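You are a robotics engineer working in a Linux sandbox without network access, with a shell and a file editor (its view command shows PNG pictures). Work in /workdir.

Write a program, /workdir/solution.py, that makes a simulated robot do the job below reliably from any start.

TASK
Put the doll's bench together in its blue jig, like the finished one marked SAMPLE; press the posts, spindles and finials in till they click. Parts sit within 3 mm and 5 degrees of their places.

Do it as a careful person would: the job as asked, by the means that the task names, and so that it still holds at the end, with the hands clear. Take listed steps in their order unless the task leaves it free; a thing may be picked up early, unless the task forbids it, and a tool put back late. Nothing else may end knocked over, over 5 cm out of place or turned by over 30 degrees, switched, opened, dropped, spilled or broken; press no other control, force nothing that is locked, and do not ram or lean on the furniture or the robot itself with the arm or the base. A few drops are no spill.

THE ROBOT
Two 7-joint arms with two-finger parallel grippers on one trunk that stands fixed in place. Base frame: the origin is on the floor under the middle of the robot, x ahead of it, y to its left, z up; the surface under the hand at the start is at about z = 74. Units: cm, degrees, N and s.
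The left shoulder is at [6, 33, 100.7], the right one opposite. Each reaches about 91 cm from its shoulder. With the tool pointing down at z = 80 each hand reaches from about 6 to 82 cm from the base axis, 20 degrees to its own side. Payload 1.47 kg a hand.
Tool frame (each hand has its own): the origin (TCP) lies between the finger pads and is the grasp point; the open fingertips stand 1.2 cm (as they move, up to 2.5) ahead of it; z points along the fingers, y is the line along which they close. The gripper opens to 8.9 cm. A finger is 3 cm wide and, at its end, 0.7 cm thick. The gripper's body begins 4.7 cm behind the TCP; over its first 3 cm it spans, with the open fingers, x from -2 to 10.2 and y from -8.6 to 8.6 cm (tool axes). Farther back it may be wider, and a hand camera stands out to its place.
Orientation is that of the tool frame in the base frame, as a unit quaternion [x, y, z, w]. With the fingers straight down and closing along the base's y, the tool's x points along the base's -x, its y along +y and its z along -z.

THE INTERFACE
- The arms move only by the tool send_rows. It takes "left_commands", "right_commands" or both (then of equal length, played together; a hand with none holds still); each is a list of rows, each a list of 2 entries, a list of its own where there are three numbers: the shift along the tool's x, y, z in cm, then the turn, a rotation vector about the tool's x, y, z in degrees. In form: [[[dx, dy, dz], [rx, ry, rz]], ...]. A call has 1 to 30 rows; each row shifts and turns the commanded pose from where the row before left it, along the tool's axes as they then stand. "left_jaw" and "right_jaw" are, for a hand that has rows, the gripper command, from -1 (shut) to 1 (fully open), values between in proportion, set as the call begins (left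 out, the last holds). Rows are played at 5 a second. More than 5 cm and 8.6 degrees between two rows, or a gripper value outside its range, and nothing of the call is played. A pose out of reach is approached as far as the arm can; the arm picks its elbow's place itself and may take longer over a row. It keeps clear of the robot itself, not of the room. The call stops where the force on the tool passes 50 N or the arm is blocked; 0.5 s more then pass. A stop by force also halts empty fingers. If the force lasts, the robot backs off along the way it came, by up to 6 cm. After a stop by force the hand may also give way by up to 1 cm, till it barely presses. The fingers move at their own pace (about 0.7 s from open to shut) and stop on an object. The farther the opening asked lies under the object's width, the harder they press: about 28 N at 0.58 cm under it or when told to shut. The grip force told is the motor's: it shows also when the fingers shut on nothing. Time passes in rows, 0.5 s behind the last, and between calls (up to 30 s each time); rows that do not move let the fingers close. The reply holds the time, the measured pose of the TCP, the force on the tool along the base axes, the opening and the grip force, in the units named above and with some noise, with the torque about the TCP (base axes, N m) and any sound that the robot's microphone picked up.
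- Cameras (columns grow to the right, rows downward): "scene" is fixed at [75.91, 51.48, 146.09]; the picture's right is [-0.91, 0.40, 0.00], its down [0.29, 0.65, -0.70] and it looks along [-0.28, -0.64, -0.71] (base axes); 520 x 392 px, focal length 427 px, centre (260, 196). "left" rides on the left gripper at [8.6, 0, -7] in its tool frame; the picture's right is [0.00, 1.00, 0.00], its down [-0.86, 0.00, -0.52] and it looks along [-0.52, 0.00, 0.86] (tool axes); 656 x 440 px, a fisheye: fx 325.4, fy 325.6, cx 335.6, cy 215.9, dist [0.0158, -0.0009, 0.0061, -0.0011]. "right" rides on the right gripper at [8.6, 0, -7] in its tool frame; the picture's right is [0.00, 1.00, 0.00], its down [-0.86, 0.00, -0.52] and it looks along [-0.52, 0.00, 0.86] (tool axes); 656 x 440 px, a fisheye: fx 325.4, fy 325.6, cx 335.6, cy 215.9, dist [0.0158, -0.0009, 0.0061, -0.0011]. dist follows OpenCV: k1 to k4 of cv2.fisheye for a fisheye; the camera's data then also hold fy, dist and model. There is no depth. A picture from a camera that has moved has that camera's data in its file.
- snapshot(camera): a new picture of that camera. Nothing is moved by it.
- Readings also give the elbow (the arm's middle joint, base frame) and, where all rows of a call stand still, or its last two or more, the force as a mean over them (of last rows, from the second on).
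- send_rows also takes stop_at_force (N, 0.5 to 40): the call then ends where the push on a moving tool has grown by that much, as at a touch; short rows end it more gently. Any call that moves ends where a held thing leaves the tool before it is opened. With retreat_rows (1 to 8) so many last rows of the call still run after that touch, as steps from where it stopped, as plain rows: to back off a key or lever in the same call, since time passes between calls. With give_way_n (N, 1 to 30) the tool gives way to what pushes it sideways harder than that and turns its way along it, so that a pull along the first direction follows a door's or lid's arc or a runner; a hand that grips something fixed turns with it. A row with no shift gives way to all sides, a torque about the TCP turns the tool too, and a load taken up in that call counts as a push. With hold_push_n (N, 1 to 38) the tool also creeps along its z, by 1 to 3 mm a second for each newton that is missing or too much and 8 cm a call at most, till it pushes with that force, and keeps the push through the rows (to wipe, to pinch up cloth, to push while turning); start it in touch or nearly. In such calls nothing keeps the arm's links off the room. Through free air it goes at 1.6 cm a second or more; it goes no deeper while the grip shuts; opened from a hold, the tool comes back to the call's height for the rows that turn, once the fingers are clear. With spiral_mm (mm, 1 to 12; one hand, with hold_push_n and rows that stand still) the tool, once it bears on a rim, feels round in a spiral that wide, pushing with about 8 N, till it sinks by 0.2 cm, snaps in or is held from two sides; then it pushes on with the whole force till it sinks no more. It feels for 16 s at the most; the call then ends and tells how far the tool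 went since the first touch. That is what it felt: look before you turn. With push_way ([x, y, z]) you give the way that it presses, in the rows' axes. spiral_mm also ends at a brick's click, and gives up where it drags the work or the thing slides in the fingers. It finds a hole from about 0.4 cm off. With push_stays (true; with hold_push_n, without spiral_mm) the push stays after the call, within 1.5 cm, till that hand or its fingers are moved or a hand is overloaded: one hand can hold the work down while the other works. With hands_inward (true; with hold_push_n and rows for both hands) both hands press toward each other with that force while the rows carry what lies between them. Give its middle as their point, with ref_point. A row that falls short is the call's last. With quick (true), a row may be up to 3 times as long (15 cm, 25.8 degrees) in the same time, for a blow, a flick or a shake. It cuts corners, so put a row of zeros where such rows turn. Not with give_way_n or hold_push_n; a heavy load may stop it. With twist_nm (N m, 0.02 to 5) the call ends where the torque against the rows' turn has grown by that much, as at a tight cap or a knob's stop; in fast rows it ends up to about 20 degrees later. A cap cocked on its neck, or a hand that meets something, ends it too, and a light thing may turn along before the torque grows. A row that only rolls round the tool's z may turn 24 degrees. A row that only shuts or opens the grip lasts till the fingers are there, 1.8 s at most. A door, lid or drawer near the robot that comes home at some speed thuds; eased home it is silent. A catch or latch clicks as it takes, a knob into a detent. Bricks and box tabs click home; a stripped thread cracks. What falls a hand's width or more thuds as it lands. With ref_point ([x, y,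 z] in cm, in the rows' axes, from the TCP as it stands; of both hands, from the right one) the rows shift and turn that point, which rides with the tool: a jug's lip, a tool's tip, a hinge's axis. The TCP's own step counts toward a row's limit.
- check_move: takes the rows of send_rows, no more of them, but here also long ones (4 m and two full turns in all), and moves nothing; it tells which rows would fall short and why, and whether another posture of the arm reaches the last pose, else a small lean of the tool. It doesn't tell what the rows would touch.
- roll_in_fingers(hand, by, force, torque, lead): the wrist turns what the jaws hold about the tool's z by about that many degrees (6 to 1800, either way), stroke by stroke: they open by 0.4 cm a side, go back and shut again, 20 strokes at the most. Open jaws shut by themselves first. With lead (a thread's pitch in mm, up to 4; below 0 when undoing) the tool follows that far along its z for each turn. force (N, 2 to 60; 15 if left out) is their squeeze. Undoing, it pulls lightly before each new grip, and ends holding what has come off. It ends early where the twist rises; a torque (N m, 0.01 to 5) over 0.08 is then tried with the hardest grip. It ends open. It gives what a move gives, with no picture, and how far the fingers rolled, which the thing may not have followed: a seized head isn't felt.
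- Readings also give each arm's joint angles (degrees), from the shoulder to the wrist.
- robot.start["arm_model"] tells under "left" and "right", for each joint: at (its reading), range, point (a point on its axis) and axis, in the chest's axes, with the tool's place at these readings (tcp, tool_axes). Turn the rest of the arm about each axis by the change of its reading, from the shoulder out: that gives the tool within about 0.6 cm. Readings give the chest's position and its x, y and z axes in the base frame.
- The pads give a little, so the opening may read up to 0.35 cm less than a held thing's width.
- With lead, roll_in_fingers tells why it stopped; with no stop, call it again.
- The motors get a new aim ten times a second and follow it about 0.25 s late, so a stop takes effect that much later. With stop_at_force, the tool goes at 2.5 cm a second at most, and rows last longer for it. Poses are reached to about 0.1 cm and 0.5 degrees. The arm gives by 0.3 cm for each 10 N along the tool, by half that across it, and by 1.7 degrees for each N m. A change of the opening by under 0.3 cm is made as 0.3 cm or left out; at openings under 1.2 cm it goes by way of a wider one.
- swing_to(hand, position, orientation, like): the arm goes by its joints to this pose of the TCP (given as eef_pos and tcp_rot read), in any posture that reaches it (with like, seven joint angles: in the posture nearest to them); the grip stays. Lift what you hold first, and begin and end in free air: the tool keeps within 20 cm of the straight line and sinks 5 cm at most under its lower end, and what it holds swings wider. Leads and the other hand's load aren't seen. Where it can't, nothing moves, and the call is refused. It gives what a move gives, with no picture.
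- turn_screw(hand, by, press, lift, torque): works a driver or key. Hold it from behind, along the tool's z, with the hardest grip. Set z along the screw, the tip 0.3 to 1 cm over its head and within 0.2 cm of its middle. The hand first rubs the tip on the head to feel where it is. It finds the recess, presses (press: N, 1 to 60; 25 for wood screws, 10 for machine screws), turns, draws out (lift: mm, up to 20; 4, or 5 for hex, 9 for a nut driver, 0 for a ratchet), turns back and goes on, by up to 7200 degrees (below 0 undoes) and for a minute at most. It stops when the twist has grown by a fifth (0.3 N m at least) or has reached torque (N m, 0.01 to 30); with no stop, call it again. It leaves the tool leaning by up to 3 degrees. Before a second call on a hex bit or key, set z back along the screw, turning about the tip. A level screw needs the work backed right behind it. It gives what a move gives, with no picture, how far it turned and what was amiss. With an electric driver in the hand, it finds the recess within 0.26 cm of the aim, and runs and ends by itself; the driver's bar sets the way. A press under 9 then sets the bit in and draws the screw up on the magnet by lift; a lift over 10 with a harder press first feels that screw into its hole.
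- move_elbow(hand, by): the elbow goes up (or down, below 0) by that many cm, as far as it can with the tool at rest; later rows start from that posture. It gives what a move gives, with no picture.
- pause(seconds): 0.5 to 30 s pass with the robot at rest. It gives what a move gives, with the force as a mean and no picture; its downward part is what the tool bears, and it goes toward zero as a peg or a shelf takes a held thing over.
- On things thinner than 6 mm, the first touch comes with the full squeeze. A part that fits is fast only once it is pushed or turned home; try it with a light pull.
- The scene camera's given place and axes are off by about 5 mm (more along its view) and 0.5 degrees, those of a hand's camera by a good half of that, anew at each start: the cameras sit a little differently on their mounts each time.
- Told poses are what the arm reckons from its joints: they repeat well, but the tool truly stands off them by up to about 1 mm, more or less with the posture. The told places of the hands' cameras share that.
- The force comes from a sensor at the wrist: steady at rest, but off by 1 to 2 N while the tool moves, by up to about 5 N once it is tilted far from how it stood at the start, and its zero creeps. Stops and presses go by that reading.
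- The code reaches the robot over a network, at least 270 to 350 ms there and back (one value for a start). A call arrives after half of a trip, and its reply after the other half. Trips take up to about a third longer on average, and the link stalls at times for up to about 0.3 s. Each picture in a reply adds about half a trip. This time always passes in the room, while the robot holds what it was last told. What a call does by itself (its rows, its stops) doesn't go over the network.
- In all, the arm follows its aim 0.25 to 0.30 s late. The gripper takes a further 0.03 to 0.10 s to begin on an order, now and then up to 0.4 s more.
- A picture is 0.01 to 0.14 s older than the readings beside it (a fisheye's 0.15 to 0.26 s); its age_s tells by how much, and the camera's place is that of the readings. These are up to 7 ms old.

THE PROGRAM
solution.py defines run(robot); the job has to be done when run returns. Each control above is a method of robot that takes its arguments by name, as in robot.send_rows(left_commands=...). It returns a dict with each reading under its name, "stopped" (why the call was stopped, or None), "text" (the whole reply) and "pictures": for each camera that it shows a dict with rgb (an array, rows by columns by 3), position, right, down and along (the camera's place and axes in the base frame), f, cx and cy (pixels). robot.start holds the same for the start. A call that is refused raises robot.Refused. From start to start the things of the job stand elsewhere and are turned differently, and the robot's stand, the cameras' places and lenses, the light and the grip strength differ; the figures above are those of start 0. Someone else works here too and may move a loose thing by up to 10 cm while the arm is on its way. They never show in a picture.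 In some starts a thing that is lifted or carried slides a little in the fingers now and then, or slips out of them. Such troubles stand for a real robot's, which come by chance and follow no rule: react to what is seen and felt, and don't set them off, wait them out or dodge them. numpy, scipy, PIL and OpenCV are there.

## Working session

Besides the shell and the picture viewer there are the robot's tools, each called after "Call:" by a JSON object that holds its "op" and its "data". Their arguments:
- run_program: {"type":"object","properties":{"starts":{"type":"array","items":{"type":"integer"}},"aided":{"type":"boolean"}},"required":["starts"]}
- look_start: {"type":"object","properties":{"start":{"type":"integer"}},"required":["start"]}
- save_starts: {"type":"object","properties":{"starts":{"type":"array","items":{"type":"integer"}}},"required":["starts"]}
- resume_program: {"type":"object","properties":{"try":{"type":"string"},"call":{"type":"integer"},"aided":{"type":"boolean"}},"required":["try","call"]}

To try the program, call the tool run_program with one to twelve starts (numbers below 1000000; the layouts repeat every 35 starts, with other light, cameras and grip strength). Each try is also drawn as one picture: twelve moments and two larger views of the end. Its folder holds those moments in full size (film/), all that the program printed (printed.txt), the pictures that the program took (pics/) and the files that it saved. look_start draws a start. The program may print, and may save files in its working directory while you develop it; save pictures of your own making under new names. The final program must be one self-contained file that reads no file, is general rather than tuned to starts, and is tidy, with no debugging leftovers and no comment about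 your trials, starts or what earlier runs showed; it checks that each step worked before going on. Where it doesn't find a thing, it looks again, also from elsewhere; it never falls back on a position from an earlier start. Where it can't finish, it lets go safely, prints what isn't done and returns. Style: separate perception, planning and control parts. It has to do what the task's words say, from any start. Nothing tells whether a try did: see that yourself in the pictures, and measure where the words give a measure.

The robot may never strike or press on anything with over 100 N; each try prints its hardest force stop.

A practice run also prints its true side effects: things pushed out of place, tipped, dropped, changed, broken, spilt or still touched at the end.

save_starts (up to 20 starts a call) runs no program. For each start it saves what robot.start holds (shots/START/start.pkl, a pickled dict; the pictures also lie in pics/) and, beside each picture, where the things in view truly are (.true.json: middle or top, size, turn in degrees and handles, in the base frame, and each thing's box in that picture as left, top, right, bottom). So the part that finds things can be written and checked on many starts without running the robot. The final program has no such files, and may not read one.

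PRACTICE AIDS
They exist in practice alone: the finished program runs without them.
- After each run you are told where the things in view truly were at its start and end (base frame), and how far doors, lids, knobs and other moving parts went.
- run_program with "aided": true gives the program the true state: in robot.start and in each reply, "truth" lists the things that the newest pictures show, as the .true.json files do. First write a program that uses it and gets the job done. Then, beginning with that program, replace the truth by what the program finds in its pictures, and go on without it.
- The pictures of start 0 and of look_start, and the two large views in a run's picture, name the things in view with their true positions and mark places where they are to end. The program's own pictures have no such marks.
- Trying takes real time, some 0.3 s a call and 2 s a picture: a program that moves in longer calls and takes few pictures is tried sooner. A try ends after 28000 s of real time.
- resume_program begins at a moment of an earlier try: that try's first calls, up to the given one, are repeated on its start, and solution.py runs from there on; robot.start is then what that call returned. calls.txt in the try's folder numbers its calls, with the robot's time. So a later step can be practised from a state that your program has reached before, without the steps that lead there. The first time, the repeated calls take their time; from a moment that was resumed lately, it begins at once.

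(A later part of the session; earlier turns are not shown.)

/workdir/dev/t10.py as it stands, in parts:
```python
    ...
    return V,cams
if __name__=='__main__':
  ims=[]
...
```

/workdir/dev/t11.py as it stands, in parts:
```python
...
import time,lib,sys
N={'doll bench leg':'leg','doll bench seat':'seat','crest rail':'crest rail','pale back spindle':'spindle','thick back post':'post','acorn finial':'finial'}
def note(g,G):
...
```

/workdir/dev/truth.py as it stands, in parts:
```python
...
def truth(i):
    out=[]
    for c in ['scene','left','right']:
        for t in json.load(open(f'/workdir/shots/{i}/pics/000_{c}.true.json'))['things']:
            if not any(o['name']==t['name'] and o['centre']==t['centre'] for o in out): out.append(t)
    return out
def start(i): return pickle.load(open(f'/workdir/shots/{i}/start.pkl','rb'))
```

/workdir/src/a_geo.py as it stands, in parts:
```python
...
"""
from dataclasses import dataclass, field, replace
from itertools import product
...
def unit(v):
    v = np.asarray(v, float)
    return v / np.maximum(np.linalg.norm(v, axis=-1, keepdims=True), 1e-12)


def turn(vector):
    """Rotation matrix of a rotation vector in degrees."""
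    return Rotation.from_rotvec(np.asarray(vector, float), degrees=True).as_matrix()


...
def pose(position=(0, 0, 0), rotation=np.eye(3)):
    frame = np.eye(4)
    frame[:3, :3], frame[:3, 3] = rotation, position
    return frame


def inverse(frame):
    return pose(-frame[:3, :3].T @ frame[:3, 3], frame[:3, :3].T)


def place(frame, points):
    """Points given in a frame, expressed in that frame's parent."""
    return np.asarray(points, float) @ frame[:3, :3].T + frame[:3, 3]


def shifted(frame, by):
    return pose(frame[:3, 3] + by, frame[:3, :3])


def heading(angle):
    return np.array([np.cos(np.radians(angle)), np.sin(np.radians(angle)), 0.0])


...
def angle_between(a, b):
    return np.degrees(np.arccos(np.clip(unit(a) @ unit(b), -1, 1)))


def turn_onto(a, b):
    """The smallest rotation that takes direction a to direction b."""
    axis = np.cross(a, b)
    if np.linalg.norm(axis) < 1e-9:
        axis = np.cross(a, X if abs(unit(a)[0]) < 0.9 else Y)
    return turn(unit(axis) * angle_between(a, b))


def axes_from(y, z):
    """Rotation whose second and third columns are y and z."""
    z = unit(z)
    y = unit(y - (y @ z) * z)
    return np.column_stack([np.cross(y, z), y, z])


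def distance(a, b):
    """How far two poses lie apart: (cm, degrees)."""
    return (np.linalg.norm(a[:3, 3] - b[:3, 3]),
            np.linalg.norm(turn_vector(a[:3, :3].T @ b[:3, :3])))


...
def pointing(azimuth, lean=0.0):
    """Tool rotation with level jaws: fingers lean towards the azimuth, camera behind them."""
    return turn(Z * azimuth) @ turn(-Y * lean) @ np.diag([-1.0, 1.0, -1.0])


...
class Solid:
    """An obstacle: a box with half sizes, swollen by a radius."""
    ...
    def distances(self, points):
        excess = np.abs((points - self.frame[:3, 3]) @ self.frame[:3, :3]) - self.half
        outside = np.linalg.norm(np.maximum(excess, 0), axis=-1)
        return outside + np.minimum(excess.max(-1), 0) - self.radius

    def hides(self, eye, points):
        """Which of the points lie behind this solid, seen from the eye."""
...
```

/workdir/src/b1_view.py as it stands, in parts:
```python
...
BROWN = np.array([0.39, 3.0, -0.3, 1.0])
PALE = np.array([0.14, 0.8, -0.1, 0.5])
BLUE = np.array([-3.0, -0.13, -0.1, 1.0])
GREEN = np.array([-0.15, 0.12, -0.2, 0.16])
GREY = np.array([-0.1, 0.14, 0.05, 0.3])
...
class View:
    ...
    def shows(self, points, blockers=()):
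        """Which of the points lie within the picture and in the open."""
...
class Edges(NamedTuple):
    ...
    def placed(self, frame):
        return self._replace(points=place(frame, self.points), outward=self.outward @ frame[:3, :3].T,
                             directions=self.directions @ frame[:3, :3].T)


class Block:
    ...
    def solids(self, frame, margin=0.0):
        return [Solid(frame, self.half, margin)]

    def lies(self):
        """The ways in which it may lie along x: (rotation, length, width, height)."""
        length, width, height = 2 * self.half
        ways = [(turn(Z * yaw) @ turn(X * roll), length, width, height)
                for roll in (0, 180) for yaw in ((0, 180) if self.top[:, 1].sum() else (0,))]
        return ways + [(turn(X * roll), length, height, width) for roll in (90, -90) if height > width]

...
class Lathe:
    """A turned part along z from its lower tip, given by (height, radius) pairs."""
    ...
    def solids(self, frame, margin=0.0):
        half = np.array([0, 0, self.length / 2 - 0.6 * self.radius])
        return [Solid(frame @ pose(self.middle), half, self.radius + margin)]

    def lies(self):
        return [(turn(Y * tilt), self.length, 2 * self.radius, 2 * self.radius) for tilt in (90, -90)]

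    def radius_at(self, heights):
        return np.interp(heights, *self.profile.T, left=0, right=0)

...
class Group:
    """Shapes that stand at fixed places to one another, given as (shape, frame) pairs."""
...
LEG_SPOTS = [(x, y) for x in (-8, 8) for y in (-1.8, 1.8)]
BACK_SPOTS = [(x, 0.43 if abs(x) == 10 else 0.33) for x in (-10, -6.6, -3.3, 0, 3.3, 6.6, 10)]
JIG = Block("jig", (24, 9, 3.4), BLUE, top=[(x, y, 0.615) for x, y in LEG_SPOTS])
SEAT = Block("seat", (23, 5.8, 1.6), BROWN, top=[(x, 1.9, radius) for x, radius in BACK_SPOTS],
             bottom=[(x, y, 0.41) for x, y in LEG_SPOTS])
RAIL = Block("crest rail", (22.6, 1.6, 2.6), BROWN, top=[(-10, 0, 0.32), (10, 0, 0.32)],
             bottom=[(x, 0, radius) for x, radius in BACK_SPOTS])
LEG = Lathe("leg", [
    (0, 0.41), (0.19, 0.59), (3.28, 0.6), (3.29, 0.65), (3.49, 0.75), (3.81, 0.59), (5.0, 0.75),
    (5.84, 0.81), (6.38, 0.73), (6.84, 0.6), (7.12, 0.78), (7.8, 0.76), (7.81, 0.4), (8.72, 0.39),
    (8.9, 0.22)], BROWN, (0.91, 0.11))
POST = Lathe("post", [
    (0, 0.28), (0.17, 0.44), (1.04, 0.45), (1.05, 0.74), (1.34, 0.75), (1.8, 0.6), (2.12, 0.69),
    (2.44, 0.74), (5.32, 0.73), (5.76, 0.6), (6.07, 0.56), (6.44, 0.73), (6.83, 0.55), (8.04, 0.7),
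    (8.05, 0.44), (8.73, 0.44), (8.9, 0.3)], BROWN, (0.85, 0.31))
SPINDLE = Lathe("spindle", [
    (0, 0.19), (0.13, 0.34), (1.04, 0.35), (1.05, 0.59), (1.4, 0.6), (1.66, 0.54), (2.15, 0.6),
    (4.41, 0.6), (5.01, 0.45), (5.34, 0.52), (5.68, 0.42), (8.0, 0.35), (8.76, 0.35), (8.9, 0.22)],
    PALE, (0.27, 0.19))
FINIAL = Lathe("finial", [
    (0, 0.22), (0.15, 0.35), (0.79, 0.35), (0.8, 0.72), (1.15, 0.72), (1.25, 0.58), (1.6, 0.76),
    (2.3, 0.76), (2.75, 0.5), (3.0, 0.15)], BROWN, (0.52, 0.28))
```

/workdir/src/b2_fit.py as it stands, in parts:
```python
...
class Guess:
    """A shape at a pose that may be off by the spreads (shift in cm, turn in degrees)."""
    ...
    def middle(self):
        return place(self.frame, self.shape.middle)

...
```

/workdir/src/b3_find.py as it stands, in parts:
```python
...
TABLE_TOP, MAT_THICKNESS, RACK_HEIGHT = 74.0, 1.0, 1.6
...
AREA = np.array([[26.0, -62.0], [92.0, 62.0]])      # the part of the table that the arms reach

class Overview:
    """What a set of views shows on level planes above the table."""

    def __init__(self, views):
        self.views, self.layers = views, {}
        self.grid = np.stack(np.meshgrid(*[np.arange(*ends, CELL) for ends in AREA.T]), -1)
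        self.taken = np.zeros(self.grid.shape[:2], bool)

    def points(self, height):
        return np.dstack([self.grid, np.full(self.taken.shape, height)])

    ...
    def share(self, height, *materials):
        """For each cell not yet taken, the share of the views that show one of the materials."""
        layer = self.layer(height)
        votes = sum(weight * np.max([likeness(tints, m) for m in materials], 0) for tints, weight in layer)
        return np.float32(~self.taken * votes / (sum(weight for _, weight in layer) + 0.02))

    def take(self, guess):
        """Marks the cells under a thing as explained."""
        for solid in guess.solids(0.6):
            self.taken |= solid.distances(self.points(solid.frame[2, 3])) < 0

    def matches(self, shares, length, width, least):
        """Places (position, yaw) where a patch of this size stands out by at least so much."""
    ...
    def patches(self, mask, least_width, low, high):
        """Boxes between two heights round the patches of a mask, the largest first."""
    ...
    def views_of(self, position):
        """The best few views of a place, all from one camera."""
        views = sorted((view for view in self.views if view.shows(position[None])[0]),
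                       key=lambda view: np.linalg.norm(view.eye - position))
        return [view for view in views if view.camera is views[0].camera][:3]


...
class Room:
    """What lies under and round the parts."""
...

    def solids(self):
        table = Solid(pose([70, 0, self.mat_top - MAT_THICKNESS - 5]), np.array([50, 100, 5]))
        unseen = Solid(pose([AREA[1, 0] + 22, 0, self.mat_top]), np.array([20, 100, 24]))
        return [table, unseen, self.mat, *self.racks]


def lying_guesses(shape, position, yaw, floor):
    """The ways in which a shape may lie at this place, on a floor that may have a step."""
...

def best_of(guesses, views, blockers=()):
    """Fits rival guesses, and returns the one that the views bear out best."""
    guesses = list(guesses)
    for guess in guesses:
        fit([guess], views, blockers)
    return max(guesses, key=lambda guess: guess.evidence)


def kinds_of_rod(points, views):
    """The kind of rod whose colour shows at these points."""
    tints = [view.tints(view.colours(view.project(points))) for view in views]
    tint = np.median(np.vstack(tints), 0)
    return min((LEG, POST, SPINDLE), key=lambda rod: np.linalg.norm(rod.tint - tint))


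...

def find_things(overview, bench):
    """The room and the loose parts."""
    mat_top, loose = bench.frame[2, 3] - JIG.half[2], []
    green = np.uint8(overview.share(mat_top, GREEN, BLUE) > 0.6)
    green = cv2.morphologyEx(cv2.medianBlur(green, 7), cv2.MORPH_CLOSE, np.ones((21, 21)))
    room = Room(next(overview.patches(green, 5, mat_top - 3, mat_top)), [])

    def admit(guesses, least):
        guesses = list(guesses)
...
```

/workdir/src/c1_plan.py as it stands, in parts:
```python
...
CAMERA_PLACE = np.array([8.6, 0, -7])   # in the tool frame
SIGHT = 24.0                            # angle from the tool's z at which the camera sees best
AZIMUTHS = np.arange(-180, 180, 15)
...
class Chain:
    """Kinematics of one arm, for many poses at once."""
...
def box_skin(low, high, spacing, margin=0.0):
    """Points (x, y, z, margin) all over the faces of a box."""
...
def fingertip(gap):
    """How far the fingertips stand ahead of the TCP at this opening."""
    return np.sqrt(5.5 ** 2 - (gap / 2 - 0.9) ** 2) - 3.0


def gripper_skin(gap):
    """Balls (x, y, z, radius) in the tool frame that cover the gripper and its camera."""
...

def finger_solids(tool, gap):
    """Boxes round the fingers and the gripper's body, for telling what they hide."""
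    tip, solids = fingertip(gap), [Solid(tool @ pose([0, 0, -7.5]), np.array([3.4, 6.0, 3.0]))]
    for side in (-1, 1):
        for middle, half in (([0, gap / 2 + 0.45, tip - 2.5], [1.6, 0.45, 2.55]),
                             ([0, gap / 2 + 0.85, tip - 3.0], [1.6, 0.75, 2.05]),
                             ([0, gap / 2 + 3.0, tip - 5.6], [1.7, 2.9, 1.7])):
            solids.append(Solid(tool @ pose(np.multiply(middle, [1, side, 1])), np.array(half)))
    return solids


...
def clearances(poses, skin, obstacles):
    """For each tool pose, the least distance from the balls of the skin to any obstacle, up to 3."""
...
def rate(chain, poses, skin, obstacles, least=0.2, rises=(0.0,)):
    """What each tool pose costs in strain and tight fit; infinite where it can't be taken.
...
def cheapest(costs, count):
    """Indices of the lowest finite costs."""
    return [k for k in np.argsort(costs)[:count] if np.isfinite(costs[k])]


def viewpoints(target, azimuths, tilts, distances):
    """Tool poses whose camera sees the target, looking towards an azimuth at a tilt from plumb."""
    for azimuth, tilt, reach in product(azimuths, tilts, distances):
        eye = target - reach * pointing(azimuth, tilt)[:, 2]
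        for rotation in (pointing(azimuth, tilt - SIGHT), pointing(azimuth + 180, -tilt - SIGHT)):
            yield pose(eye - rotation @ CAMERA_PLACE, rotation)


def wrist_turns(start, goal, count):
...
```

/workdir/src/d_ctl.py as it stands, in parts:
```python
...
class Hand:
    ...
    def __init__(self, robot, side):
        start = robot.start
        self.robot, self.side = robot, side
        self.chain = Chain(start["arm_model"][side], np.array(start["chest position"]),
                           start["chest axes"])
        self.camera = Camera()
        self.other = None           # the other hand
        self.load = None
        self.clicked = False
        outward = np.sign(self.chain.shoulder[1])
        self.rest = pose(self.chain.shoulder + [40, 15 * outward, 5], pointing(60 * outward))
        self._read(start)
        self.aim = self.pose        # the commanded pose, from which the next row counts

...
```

View /workdir/view/m.png

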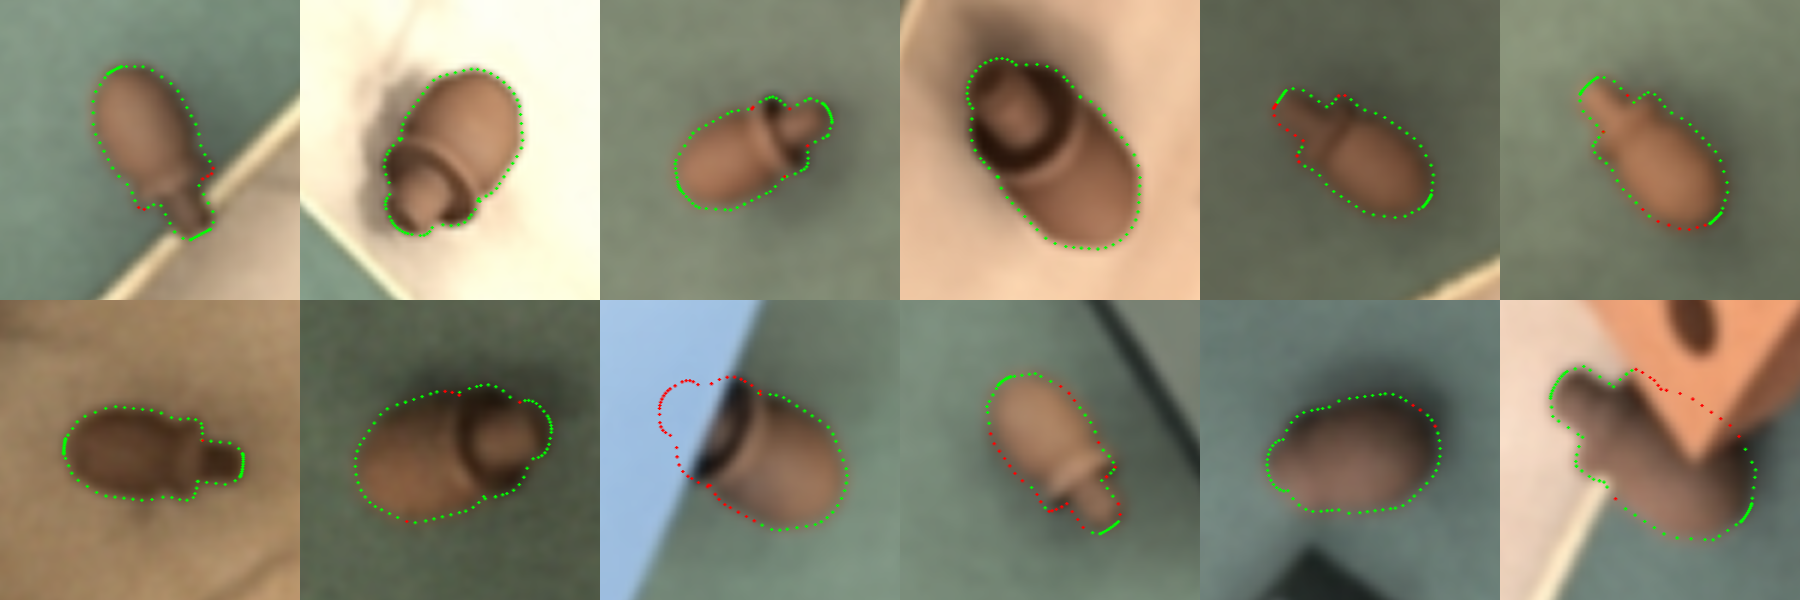

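```bash
cd /workdir && python3 - <<'E'
s=open('src/a_geo.py').read()
s=s.replace("from dataclasses import","from collections import Counter\nfrom dataclasses import")
open('src/a_geo.py','w').write(s)

s=open('src/b1_view.py').read()
a=s.index('FINIAL = Lathe')
s=s[:a]+'''FINIAL = Lathe("finial", [
    (0, 0.2), (0.15, 0.35), (0.79, 0.35), (0.8, 0.68), (1.04, 0.68), (1.18, 0.63), (1.5, 0.74),
    (1.9, 0.77), (2.3, 0.74), (2.78, 0.51), (3.0, 0.15)], DUSKY, (0.52, 0.28))
'''
s=s.replace("PALE = np.array","DUSKY = np.array([0.27, 3.0, -0.1, 1.0])\nPALE = np.array")
s=s.replace('''        return [(turn(Y * tilt), self.length, 2 * self.radius, 2 * self.radius) for tilt in (90, -90)]
''','''        return [(turn(Z * yaw) @ turn(Y * 90), self.length, 2 * self.radius, 2 * self.radius)
                for yaw in (0, 180)]
''')
open('src/b1_view.py','w').write(s)

s=open('src/b3_find.py').read()
s=s.replace("def kinds_of_rod","def kind_of_rod")
s=s.replace('''    def solids(self):
        table = Solid(pose([70, 0, self.mat_top - MAT_THICKNESS - 5]), np.array([50, 100, 5]))
        unseen = Solid(pose([AREA[1, 0] + 22, 0, self.mat_top]), np.array([20, 100, 24]))
        return [table, unseen, self.mat, *self.racks]
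''','''    def solids(self, sunk=0.0):
        """The mat and the table, which may be taken as lying lower, and what stands fixed."""
        table = Solid(pose([70, 0, self.mat_top - MAT_THICKNESS - 5]), np.array([50, 100, 5]))
        return [replace(floor, frame=shifted(floor.frame, -sunk * Z))
                for floor in (table, self.mat)] + [UNSEEN, *self.racks]
''')
s=s.replace('''

class Overview''','''UNSEEN = Solid(pose([AREA[1, 0] + 22, 0, TABLE_TOP]), np.array([20, 100, 25]))


class Overview''')
a=s.index('def find_things')
s=s[:a]+'''def proposals(overview, room, shape):
    """For each place where the shape may be, the rival guesses at how it stands or lies."""
    level = room.mat_top + 0.4
    if isinstance(shape, Block):
        shares = overview.share(level + shape.half[2], BROWN)
        for position, yaw in overview.matches(shares, *2 * shape.half[:2], 0.45):
            yield list(lying_guesses(shape, position, yaw, room.floor))
    elif shape is FINIAL:
        for material in (BROWN, DUSKY):
            for position, yaw in overview.matches(overview.share(level, material), 2.2, 1.2, 0.35):
                yield [guess for skew in (-30, 0, 30, 90)
                       for guess in lying_guesses(shape, position, yaw + skew, room.floor)]
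    else:
        shares = np.min([overview.share(level + up, BROWN, PALE) for up in (1.6, 3, 4.6, 6.6)], 0)
        for position, _ in overview.matches(shares, 0.9, 0.9, 0.3):
            points = [*position, level] + np.linspace(2, 7, 6)[:, None] * Z
            if kind_of_rod(points, overview.views_of(points[2])) is shape:
                yield [Guess(shape, pose([*position, room.mat_top + 0.1]), [0.25, 0.25, 0.1], 0.7)]
        shares = overview.share(level, shape.material)
        for position, yaw in overview.matches(shares, shape.length, 1.2, 0.45):
            points = [*position, level] + np.linspace(-3, 3, 7)[:, None] * heading(yaw)
            if kind_of_rod(points, overview.views_of(points[3])) is shape:
                yield list(lying_guesses(shape, position, yaw, room.floor))


def find_things(overview, bench, wanted):
    """The room, and up to the wanted number of loose parts of each shape."""
    mat_top, loose = bench.frame[2, 3] - JIG.half[2], []
    green = np.uint8(overview.share(mat_top, GREEN, BLUE) > 0.6)
    green = cv2.morphologyEx(cv2.medianBlur(green, 7), cv2.MORPH_CLOSE, np.ones((21, 21)))
    room = Room(next(overview.patches(green, 5, mat_top - 3, mat_top)), [])
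    overview.take(bench)
    for shape in (SEAT, RAIL, LEG, POST, SPINDLE, FINIAL):
        found = []
        for guesses in proposals(overview, room, shape) if wanted[shape] else ():
            known = [solid for thing in [bench, *loose, *found] for solid in thing.solids()]
            guess = best_of(guesses, overview.views_of(guesses[0].middle), known)
            if guess.support > 0.4 and guess.seen > 25 and UNSEEN.distances(guess.middle) > 4:
                found.append(guess)
                overview.take(guess)
            if sum(guess.support > 0.65 for guess in found) >= wanted[shape]:
                break
        loose += sorted(found, key=lambda guess: -guess.support)[:wanted[shape]]
    ground = overview.points(mat_top - 1.5)
    grey = (overview.share(mat_top + 1.0, GREY) > 0.45) & (room.mat.distances(ground) < -1.2)
    for part in filter(stands, loose):
        grey |= np.linalg.norm(overview.grid - part.middle[:2], axis=-1) < 1.4
    room.racks = list(overview.patches(grey, 1.3, mat_top, mat_top + RACK_HEIGHT))
    return room, loose
'''
s=s.replace('''def best_of(''','''def stands(part):
    return isinstance(part.shape, Lathe) and part.frame[2, 2] > 0.7


def best_of(''')
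s=s.replace('''        views = sorted((view for view in self.views if view.shows(position[None])[0]),
                       key=lambda view: np.linalg.norm(view.eye - position))
''','''        views = sorted(self.views, key=lambda view: np.linalg.norm(view.eye - position)
                       - 100 * view.shows(position[None])[0])
''')
open('src/b3_find.py','w').write(s)
E
cat > src/c2_grasp.py <<'E'
# ======================================================================================
# Planning: where the parts go, and how to hold them
# ======================================================================================

APPROACH = 3.5      # height from which a hand comes down on a part
HOVER = 2.0         # height over its hole at which a part arrives


@dataclass(eq=False)
class Spot:
    """A part's place in the jig's frame, and how deep it goes in."""
    shape: object
    frame: np.ndarray
    depth: float
    clicks: bool = False

    def frames(self, bench):
        """The poses in which the part fits."""
        spins = {SEAT: [0], RAIL: [0, 180]}.get(self.shape, AZIMUTHS)
        return np.array([bench @ self.frame @ pose(rotation=turn(Z * spin)) for spin in spins])

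    def nearest(self, bench, frame):
        """The pose in which the part fits with the least turn from the one that it has."""
        if isinstance(self.shape, Block):
            return min(self.frames(bench), key=lambda own: distance(own, frame)[1])
        return pose(place(bench, self.frame[:3, 3]),
                    turn_onto(frame[:3, 2], bench[:3, 2]) @ frame[:3, :3])

    def mating_points(self):
        """Where, in the part's frame, it first meets what it goes into or onto."""
        if isinstance(self.shape, Lathe):
            return np.zeros((1, 3))
        return self.shape.bottom[[0, -1]] * [1, 1, 0] - Z * self.shape.half[2]


STAGES = [
    [Spot(LEG, pose([x, y, -1.35]), 3.05) for x, y in LEG_SPOTS],
    [Spot(SEAT, pose([0, 0, 7.3]), 1.05)],
    [Spot(POST, pose([x, 1.9, 7.05]), 1.05, True) for x, _ in BACK_SPOTS[::6]],
    [Spot(SPINDLE, pose([x, 1.9, 7.05]), 1.05, True) for x, _ in BACK_SPOTS[1:6]],
    [Spot(RAIL, pose([0, 1.9, 16.4]), 0.85)],
    [Spot(FINIAL, pose([x, 1.9, 16.9]), 0.8, True) for x, _ in BACK_SPOTS[::6]],
]


class Grip(NamedTuple):
    hold: np.ndarray    # the tool's pose in the part's frame
    width: float        # where the fingers meet the part
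    opening: float      # with which they come and go
    cost: float


def grip_width(shape):
    if isinstance(shape, Block):
        return 2 * shape.half[1]
    return 2 * shape.radius_at(shape.length - np.linspace(0.5, 2.6, 22)).max()


def lie_of(part):
    """How a lying part lies: (rotation, length, width, height)."""
    return max(part.shape.lies(), key=lambda lie: lie[0][2] @ part.frame[2, :3])


def pick_frames(part):
    """The frames of a part that are alike, as far as holding it goes."""
    if isinstance(part.shape, Block):
        return part.frame[None]
    if stands(part):
        return np.array([part.frame @ pose(rotation=turn(Z * spin)) for spin in AZIMUTHS])
    axis = part.frame[:3, 2]
    return pose(part.frame[:3, 3], axes_from(np.cross(Z, axis), axis))[None]


def floor_hold(shape, lie, anchor, rotation, opening, lift=0.1, inset=1.1):
    """The hold on a lying part that has the lowest fingertip corner just above the floor.

    The anchor, which comes between the pads near that corner, and the tool's rotation are given
    with x along the part, z up and the origin in its middle.
    """
    up = rotation[2]
    corner = [-1.55 * np.sign(up[0]), -(opening / 2 + 0.75) * np.sign(up[1]), fingertip(opening)]
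    at = X * -inset * np.clip(4 * up[0], -1, 1)
    at[2] = (anchor[2] + up @ (corner - at) + lie[3] / 2 - lift) / up[2]
    return pose(shape.middle, lie[0].T) @ pose(anchor - rotation @ at, rotation)


def working_grips(shape, standing=False):
    """Grips in which a part can be put in its place, if it stands or lies the right way up."""
    width, lie = grip_width(shape), shape.lies()[0]
    opening = width + 1.2
    if standing:
        leans = {25: 0, 10: 0.1, 40: 0.6, -10: 0.4, -25: 0.8, -40: 1.3, -55: 1.8, -70: 2.4}
        return [Grip(pose(Z * (shape.length - 1.3), pointing(0, lean)) @ pose(-1.5 * Z),
                     width, opening, cost) for lean, cost in leans.items()]
    if isinstance(shape, Block):
        options = [(off, lean, lie[3] - bite, 0.0, abs(off) / 6 + abs(lean) / 40 + 1 / bite)
                   for off, lean in product((0, -2, 2, -4, 4), (0, -15, 15, -30, 30, -42, 42))
                   for bite in ((1.45, 1.1, 0.8) if shape is SEAT else (2.2,))]
    elif shape is FINIAL:
        options = [(1.0, lean, 0.1, 0.0, abs(lean) / 8) for lean in (0, -8, 8)]
    else:
        options = [(2.9, lean, 0.1, 1.1, 1 + abs(lean + 30) / 30) for lean in (0, -15, -30, -45)]
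    return [Grip(floor_hold(shape, lie, X * off, rotation, opening, lift, inset), width, opening, cost)
            for off, lean, lift, inset, cost in options
            for rotation in (pointing(0, lean), pointing(180, -lean))]


def carrying_grips(part):
    """Grips that are good enough for moving a part to a handier place."""
    shape = part.shape
    if stands(part):
        return working_grips(shape, True)
    lie = lie_of(part) if isinstance(shape, Block) else shape.lies()[0]
    _, length, across, height = lie
    offs = [0.4] if shape is FINIAL else length * np.array([0, -0.15, 0.15, -0.36, 0.36])
    skews = (0, -20, 20, -35, 35) if shape is FINIAL else (0,)
    grips = []
    for off, skew, tilt, lean in product(offs, skews, range(-40, 41, 5), range(-45, 46, 15)):
        rotation = turn(Z * skew) @ turn(X * tilt) @ pointing(0, lean)
        cosine, sine = np.cos(np.radians(tilt)), abs(np.sin(np.radians(tilt)))
        if isinstance(shape, Block):
            unreached = 0.1 + 1.05 * sine
            width, top = across * cosine + (height - unreached) * sine, height
        else:
            unreached, width, top = 0.0, across, across * (1 + sine) / 2
        opening = round(4 * (width + (0.7 if tilt else 1.2) + abs(skew) / 30)) / 4
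        bite = top - 0.1 - (opening / 2 + 0.75 + width / 2) * sine
        cost = 0.6 / max(bite, 0.01) + abs(off) * across / 12 + abs(skew) / 20 + abs(lean) / 40
        if bite > 0.25:
            grips += [Grip(floor_hold(shape, lie, X * off + Z * unreached / 2, own, opening),
                           width, opening, cost + abs(tilt) / 15)
                      for own in (rotation, rotation @ turn(Z * 180))]
    return grips


def grip_costs(chain, frames, grips, obstacles, rises):
    """For each grip (rows) on a part in each of the frames (columns), what the tool's pose costs."""
    costs = np.zeros((len(grips), len(frames)))
    for opening in {grip.opening for grip in grips}:
        rows = [k for k, grip in enumerate(grips) if grip.opening == opening]
        poses = frames[None] @ np.array([grips[k].hold for k in rows])[:, None]
        costs[rows] = rate(chain, poses.reshape(-1, 4, 4), gripper_skin(opening), obstacles,
                           0.2, rises).reshape(len(rows), -1)
    return costs


class Pickup(NamedTuple):
    cost: float
    hand: object = None
    part: Guess = None
    grip: Grip = None
    tool: np.ndarray = None
    spot: Spot = None       # None if the part is only to be moved


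class Scene:
    """All that is known about the table, and the choices that follow from it."""

    def __init__(self):
        self.bench, self.room, self.loose, self.placed = None, None, [], []

    def assembly(self):
        return Group([(JIG, pose())] + [(spot.shape, spot.frame) for spot in self.placed])

    def add(self, spot):
        self.placed.append(spot)
        self.bench.shape = self.assembly()

    def missing(self):
        return [spot for spots in STAGES for spot in spots if spot not in self.placed]

    def things(self, without=None):
        return self.bench.solids() + [solid for part in self.loose if part is not without
                                      for solid in part.solids(0.15)]

    def obstacles(self, without=None, sunk=0.0):
        return self.room.solids(sunk) + self.things(without)

    def pick_costs(self, hand, part, grips):
        obstacles = self.obstacles(part, 0.25) + part.solids()
        return grip_costs(hand.chain, pick_frames(part), grips, obstacles, (0, 1.2, APPROACH))

    def place_costs(self, hand, spot, grips):
        return grip_costs(hand.chain, spot.frames(self.bench.frame), grips, self.obstacles(),
                          (0, spot.depth + HOVER))

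    def cheapest_pickup(self, hand, part, grips, costs, spot):
        costs = costs + np.array([grip.cost for grip in grips])[:, None]
        row, column = np.unravel_index(costs.argmin(), costs.shape)
        return Pickup(costs.min(), hand, part, grips[row], pick_frames(part)[column] @ grips[row].hold, spot)

    def direct_pickup(self, hands, parts, spots):
        """The best way to take one of the parts straight to the hardest of the spots."""
        best = {spot: Pickup(np.inf) for spot in spots}
        for hand, standing in product(hands, {stands(part) for part in parts}):
            grips = working_grips(spots[0].shape, standing)
            usable = [part for part in parts if stands(part) == standing
                      and (isinstance(part.shape, Lathe) or part.frame[2, 2] > 0.8)]
            picks = [self.pick_costs(hand, part, grips) for part in usable]
            for spot in spots if np.isfinite(picks).any() else ():
                places = self.place_costs(hand, spot, grips).min(1, keepdims=True)
                best[spot] = min([best[spot]] + [
                    self.cheapest_pickup(hand, part, grips, costs + places, spot)
                    for part, costs in zip(usable, picks)], key=lambda pickup: pickup.cost)
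        feasible = [pickup for pickup in best.values() if np.isfinite(pickup.cost)]
        return max(feasible, key=lambda pickup: pickup.cost, default=Pickup(np.inf))

    def moving_pickup(self, hands, parts):
        """The best way to take one of the parts up at all."""
        options = [Pickup(np.inf)]
        for hand, part in product(hands, parts):
            grips = carrying_grips(part)
            options.append(self.cheapest_pickup(hand, part, grips, self.pick_costs(hand, part, grips), None))
        return min(options, key=lambda pickup: pickup.cost)

    def resting_frames(self, shape, lie):
        """Poses in which a part would lie free and flat in front of the robot."""
        rotation, length, width, height = lie
        around = box_skin([-length / 2 - 1.5, -width / 2 - 2.5, 0], [length / 2 + 1.5, width / 2 + 2.5, 0], 1.2)
        frames = []
        for x, y, yaw in product(range(38, 67, 4), range(-36, 37, 6), range(0, 360, 45)):
            frame = pose([x, y, 0], turn(Z * yaw))
            floor = self.room.floor(place(frame, around[:, :3]))
            if np.ptp(floor) == 0:
                frames.append(shifted(frame, Z * (floor[0] + height / 2)))
        frames = np.array(frames)
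        free = clearances(frames, around, self.room.racks + self.things()) > 1.5
        return frames[free] @ pose(rotation @ -shape.middle, rotation)

    def follow_up_costs(self, hands, frames, spots):
        """What it would cost to take a part from each of these resting poses to one of the spots."""
        best, grips = np.full(len(frames), np.inf), working_grips(spots[0].shape)
        for hand in hands:
            places = np.min([self.place_costs(hand, spot, grips).min(1) for spot in spots], 0)
            places += [grip.cost for grip in grips]
            for k in cheapest(places, 6):
                costs = grip_costs(hand.chain, frames, [grips[k]], self.obstacles(sunk=0.25), (0, APPROACH))
                best = np.minimum(best, places[k] + costs[0])
        return best

    def put_down_poses(self, hand, spots):
        """Where to lay down what the hand holds: tool poses, their costs and the part's frames."""
        part, grip = hand.held(), hand.grip_used
        if isinstance(part.shape, Block):
            frames, spins = self.resting_frames(part.shape, lie_of(part)), [0]
        else:
            frames, spins = self.resting_frames(part.shape, part.shape.lies()[0]), [0, 180]
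        later = np.minimum(self.follow_up_costs((hand, hand.other), frames, spots), 20)
        chosen = np.argsort(later, kind="stable")[:150]
        options = list(product(chosen, spins, (0.0, 0.5, 1.0, 1.5)))
        held = np.array([shifted(frames[k], Z * drop) @ pose(rotation=turn(Z * spin))
                         for k, spin, drop in options])
        costs = grip_costs(hand.chain, held, [grip], self.obstacles(sunk=0.25), (0, APPROACH))[0]
        costs += [later[k] + 6 * drop for k, _, drop in options]
        return held @ grip.hold, costs, [frames[k] for k, _, _ in options]


def poking_poses(points, leans=(0, 10, 20, 30)):
    """Tool poses with the shut fingertips on the points, and what their lean costs."""
    options = list(product(points, leans, AZIMUTHS, (1, -1)))
    poses = [pose(point, pointing(azimuth, side * lean)) @ pose(-Z * fingertip(0))
             for point, lean, azimuth, side in options]
    return np.array(poses), np.array([(lean / 12) ** 2 for _, lean, _, _ in options])


def sight_costs(poses, target, blockers):
    """For tool poses: the rays from the camera to the target, and a cost for a far or barred view."""
    eyes = poses[:, :3, :3] @ CAMERA_PLACE + poses[:, :3, 3]
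    barred = np.any([solid.hides(target, eyes) for solid in blockers if solid.distances(target) > 0.3], 0)
    return unit(target - eyes), np.linalg.norm(target - eyes, axis=1) / 10 + 5 * barred


def turn_angles(poses, frame):
    """By how many degrees each of the poses is turned from the frame."""
    return np.degrees(Rotation.from_matrix(poses[:, :3, :3] @ frame[:3, :3].T).magnitude())
E
python3 - <<'E'
s=open('/workdir/src/c1_plan.py').read()
s=s.replace('''        for rotation in (pointing(azimuth, tilt - SIGHT), pointing(azimuth + 180, -tilt - SIGHT)):
            yield pose(eye - rotation @ CAMERA_PLACE, rotation)
''','''        for rotation in (pointing(azimuth, tilt - SIGHT), pointing(azimuth + 180, -tilt - SIGHT)):
            poses.append(pose(eye - rotation @ CAMERA_PLACE, rotation))
    return np.array(poses)
''').replace('''    for azimuth, tilt, reach in product(azimuths, tilts, distances):
''','''    poses = []
    for azimuth, tilt, reach in product(AZIMUTHS, tilts, distances):
''').replace("def viewpoints(target, azimuths, tilts, distances):","def viewpoints(target, tilts, distances):").replace("looking towards an azimuth at a tilt from plumb","from all round at these tilts from plumb")
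s=s.replace('''def finger_solids(''','''def part_skin(shape, hold):
    """Balls in the tool frame that cover a held part."""
    if isinstance(shape, Block):
        balls = box_skin(-shape.half, shape.half, 1.2)
    else:
        heights = np.arange(0.3, shape.length, 0.5)
        balls = np.column_stack([heights[:, None] * Z, shape.radius_at(heights)])
    return np.column_stack([place(inverse(hold), balls[:, :3]), balls[:, 3]])


def finger_solids(''')
open('/workdir/src/c1_plan.py','w').write(s)
E
cat > dev/t13.py <<'E'
from lib import *
import time,sys,types
st=start(0)
H=[types.SimpleNamespace(side=s,chain=Chain(st['arm_model'][s],np.array(st['chest position']),st['chest axes'])) for s in ('left','right')]
H[0].other,H[1].other=H[1],H[0]
def scene_of(i):
    T=truth(i); sc=Scene(); j=[t for t in T if 'jig' in t['name']][0]; yaw=j['yaw']+180*(heading(j['yaw']+90)[0]<0)
    sc.bench=Guess(sc.assembly(),pose(j['centre'],turn(Z*yaw))); l=np.mean([t['centre'] for t in T if 'bench leg' in t['name']],0)
    rk=lambda x,y,n:Solid(pose([x,y,75.8]),np.array([1.2,n/2,0.8]))
    sc.room=Room(Solid(pose([l[0]+9.3,l[1]-25.4,73.5]),np.array([16.2,41.6,1.5])),[rk(l[0],l[1],16),rk(l[0]+13,l[1]+.4,8.5),rk(l[0]+13,l[1]-52,20),rk(l[0],l[1]-52,8.4)])
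    for t in T:
        n=t['name']; c=np.array(t['centre'])
        if t['size'][2]>8: sc.loose.append(Guess({'leg':LEG,'post':POST,'spindle':SPINDLE}[n.split()[-1]],pose(c-4.45*Z)))
        elif 'finial' in n: sc.loose.append(next(lying_guesses(FINIAL,c,t['yaw']+(180 if c[2]>75 else 90),sc.room.floor)))
        elif 'jig' not in n: sc.loose.append(list(lying_guesses(SEAT if 'seat' in n else RAIL,c,t['yaw'],sc.room.floor))[2*(t['tilt']>60)])
    return sc
def lean(T): return round(angle_between(T[:3,2],-Z))
if __name__=='__main__':
 for i in eval(sys.argv[1]):
    sc=scene_of(i); out=''; t0=time.time()
    for spots in STAGES:
        for n in range(len(spots)+3):
            todo=[s for s in spots if s not in sc.placed]
            if not todo: break
            parts=[p for p in sc.loose if p.shape is spots[0].shape]
            if not parts: out+=' NONE'; break
            p=sc.direct_pickup(H,parts,todo)
            if np.isfinite(p.cost):
                out+=' %s%s%.0f'%(p.part.shape.name[:2],p.hand.side[0].upper(),p.cost); sc.loose=[x for x in sc.loose if x is not p.part]; sc.add(p.spot); continue
            p=sc.moving_pickup(H,parts)
            if not np.isfinite(p.cost): out+=' [STUCK %s]'%spots[0].shape.name; break
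            sc.loose=[x for x in sc.loose if x is not p.part]; p.hand.held=lambda:p.part; p.hand.grip_used=p.grip
            P,c,F=sc.put_down_poses(p.hand,todo); k=c.argmin(); out+=' [mv%s %.0f l%d >%s %.0f]'%(p.hand.side[0],p.cost,lean(p.tool),F[k][:2,3].round(),c[k]); sc.loose.append(Guess(p.part.shape,F[k]))
        for s in spots:
            if s not in sc.placed: sc.add(s); out+=' !!'
    print(i,out,'t%.0f'%(time.time()-t0),flush=True)
E
cd dev; (python3 t13.py "range(0,18)" > /tmp/a.txt 2>&1 &  python3 t13.py "range(18,35)" > /tmp/b.txt 2>&1; wait); cat /tmp/a.txt /tmp/b.txt
```

```text
0  leR1 leR1 leL1 leL1 seR2 poR2 poL1 spR1 spR1 spR1 spR1 spR1 crL2 fiR2 [mvr 3 l15 >[ 41. -17.] 2] fiL1 t15
1  leL1 leL1 leL1 leL1 seL2 poL1 poL1 spR2 spR2 spR1 spR1 spR1 [mvr 4 l42 >[38. 12.] 2] crL2 fiR1 [mvr 3 l5 >[44. -0.] 2] fiL1 t18
2  leL1 leL1 leL1 leL1 seL2 poL1 poL1 spR2 spR1 spR1 spR1 spR1 [mvl 4 l30 >[ 38. -30.] 2] crL2 fiR2 [mvr 2 l15 >[38.  4.] 2] fiL1 t17
3  leR1 leL1 leL1 leL1 seL2 poL2 poL1 spR2 spR2 spR2 spR3 spR3 crL2 [mvr 3 l30 >[45. 29.] 2] fiL1 [mvr 4 l18 >[47.  7.] 2] fiR2 t20
4  leR1 leR1 leL1 leL1 seL3 poR2 poL1 spR1 spR1 spR1 spR1 spR1 crR2 fiR2 [mvr 6 l45 >[42. 10.] 2] fiL1 t12
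5  leL1 leL1 leL1 leL1 seL2 poL1 poL1 spR2 spR2 spR2 spR1 spR1 crL4 fiL2 fiR1 t10
6  leL1 leL1 leL1 leL1 seR2 poL1 poL1 spR2 spR1 spR1 spR1 spR1 [mvr 2 l10 >[42. -6.] 2] crL2 fiR1 [mvr 3 l15 >[38.  4.] 2] fiL1 t17
7  leL1 leL1 leR1 leR2 seR2 poL2 poL1 spR2 spR1 spR1 spR1 spR1 crR4 fiR1 [mvr 2 l0 >[38.  2.] 2] fiL1 t11
8  leL1 leL1 leL1 leL1 seL2 poL1 poL1 spR2 spR1 spR1 spR1 spR1 [mvl 4 l32 >[38.  0.] 2] crL2 fiR1 [STUCK finial] !! t11
9  leR1 leL1 leL1 leL1 seR2 poL2 poL1 spR2 spR2 spR2 spR1 spR1 [mvl 3 l20 >[42. 36.] 3] crR2 fiR2 [mvr 4 l30 >[47. 31.] 2] fiL1 t14
10  leR2 leR2 leL1 leL1 seL2 poR2 poL1 spR2 spR2 spR1 spR1 spR1 crR2 fiR2 [mvr 2 l0 >[39.  1.] 21] [mvr 1 l0 >[39.  1.] 21] [mvr 1 l0 >[39.  1.] 21] [mvr 1 l0 >[39.  1.] 21] !! t15
11  leL1 leL1 leL1 leL1 seL2 poL1 poL1 spR1 spR1 spR1 spR1 spR1 crR3 fiR4 [STUCK finial] !! t9
12  leL1 leL1 leR1 leR2 seR2 poL2 poL1 spR2 spR1 spR1 spR1 spR1 [STUCK crest rail] !! fiR3 [STUCK finial] !! t8
13  leL1 leL1 leL1 leL1 seL2 poL1 poL1 spR2 spR2 spR2 spR2 spR2 [mvl 3 l15 >[38. -6.] 3] crL2 fiR1 [mvr 4 l30 >[46. 22.] 2] fiL1 t14
14  leL1 leL1 leL1 leL1 seL2 poL1 poL1 spR2 spR2 spR2 spR2 spR2 crR4 fiR1 [mvr 2 l0 >[52. -0.] 2] fiL1 t12
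15  leL1 leL1 leL1 leL1 seR1 poL1 poL1 spR2 spR1 spR1 spR1 spR1 crL2 fiR2 [STUCK finial] !! t11
16  leL1 leL1 leL1 leL1 seL2 poL1 poL1 spR2 spR1 spR1 spR1 spR1 [mvr 6 l47 >[42. 12.] 21] [mvr 1 l0 >[38. 24.] 21] [mvr 1 l0 >[38. 24.] 21] [mvr 1 l0 >[38. 24.] 21] !! fiL2 fiR1 t18
17  leL2 leL2 leL1 leL1 seL3 poL2 poL1 spL2 spL3 spL3 spR4 [mvr 1 l25 >[66. -6.] 13] spL3 crL3 fiR3 [mvr 2 l0 >[56. -6.] 2] fiL1 t14
18  leR1 leL1 leL1 leL1 seL2 poL2 poL1 spR2 spR1 spR1 spR1 spR1 crL2 fiL3 fiR2 t13
19  leL1 leL1 leL1 leL1 seL2 poL1 poL1 spR2 spR2 spR1 spR1 spR1 [mvr 4 l31 >[42. 18.] 2] crL2 fiL2 [mvl 2 l15 >[40. -6.] 2] fiR1 t19
20  leL1 leL1 leL1 leL1 seL2 poL1 poL1 spL2 spL2 spR2 spR2 spR3 crR5 [mvr 3 l11 >[ 38. -14.] 2] fiR1 [mvr 3 l11 >[47. 31.] 2] fiL1 t21
21  leR1 leR1 leL1 leL1 seR2 poR2 poL1 spR1 spR1 spR1 spR1 spR1 crL3 [mvr 2 l0 >[40.  0.] 2] fiR2 [STUCK finial] !! t18
22  leL1 leL1 leL1 leL1 seL2 poL1 poL1 spL2 spR3 spR3 spL3 spL4 [mvr 4 l25 >[38. 24.] 3] crL2 [mvr 3 l16 >[60. -6.] 2] fiR1 [STUCK finial] !! t15
23  leL1 leL1 leL1 leL1 seL2 poL1 poL1 spR2 spR2 spR2 spR2 spR2 [mvl 7 l37 >[38. 12.] 3] crL2 fiR2 [mvr 4 l45 >[38.  4.] 2] fiL1 t13
24  leL1 leL1 leL1 leL1 seL1 poL1 poL1 spL2 spL2 spR2 spR2 spR1 [mvl 3 l15 >[ 38. -24.] 2] crL2 fiR1 [mvl 3 l10 >[43.  7.] 2] fiL2 t14
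25  leL1 leL1 leL1 leL1 seL2 poL1 poL1 spR2 spR1 spR1 spR1 spR1 crL2 fiL2 [mvr 4 l15 >[43. 13.] 2] fiR1 t13
26  leL1 leL1 leL1 leL1 seL1 poL1 poL1 spR2 spR1 spR1 spR1 spR1 [mvr 3 l33 >[ 38. -24.] 2] crL2 fiR1 [mvr 2 l0 >[38. -2.] 2] fiL1 t14
27  leL1 leL1 leL1 leL1 [mvl 4 l10 >[ 38. -24.] 2] seL1 poL1 poL1 spL1 spL2 spR2 spR2 spR1 crR3 fiR1 [mvr 2 l0 >[44. -0.] 2] fiL1 t15
28  leL1 leL1 leL1 leL1 seL2 poL1 poL1 spR2 spR2 spR1 spR1 spR1 [mvr 4 l22 >[38.  6.] 2] crL1 fiR2 [mvr 4 l8 >[38. -2.] 2] fiL1 t12
29  leL1 leL1 leL1 leL1 seL2 poL1 poL1 spR2 spR1 spR1 spR1 spR1 crL3 fiL2 fiR2 t9
30  leL1 leL1 leL1 leL1 seR2 poL1 poL1 spR2 spR1 spR1 spR1 spR1 crR3 fiR2 fiL2 t11
31  leL1 leL1 leL1 leL1 seL2 poL1 poL1 spL1 spL2 spR2 spR2 spR1 [mvl 5 l11 >[ 38. -24.] 2] crL1 fiR3 fiL3 t13
32  leL1 leL1 leL1 leL1 seR2 poL1 poL1 spR2 spR1 spR1 spR1 spR1 crR3 fiL2 fiR1 t10
33  leL1 leL1 leL1 leL1 seL2 poL1 poL1 spL1 spL2 spR2 spR2 spR1 crR3 fiL2 fiR1 t14
34  leR1 leR1 leL1 leL1 seR1 poR2 poL1 spR1 spR1 spR1 spR1 spR1 [mvr 3 l16 >[38. 24.] 2] crR1 fiR2 [mvr 2 l15 >[41. 17.] 2] fiL1 t19
```

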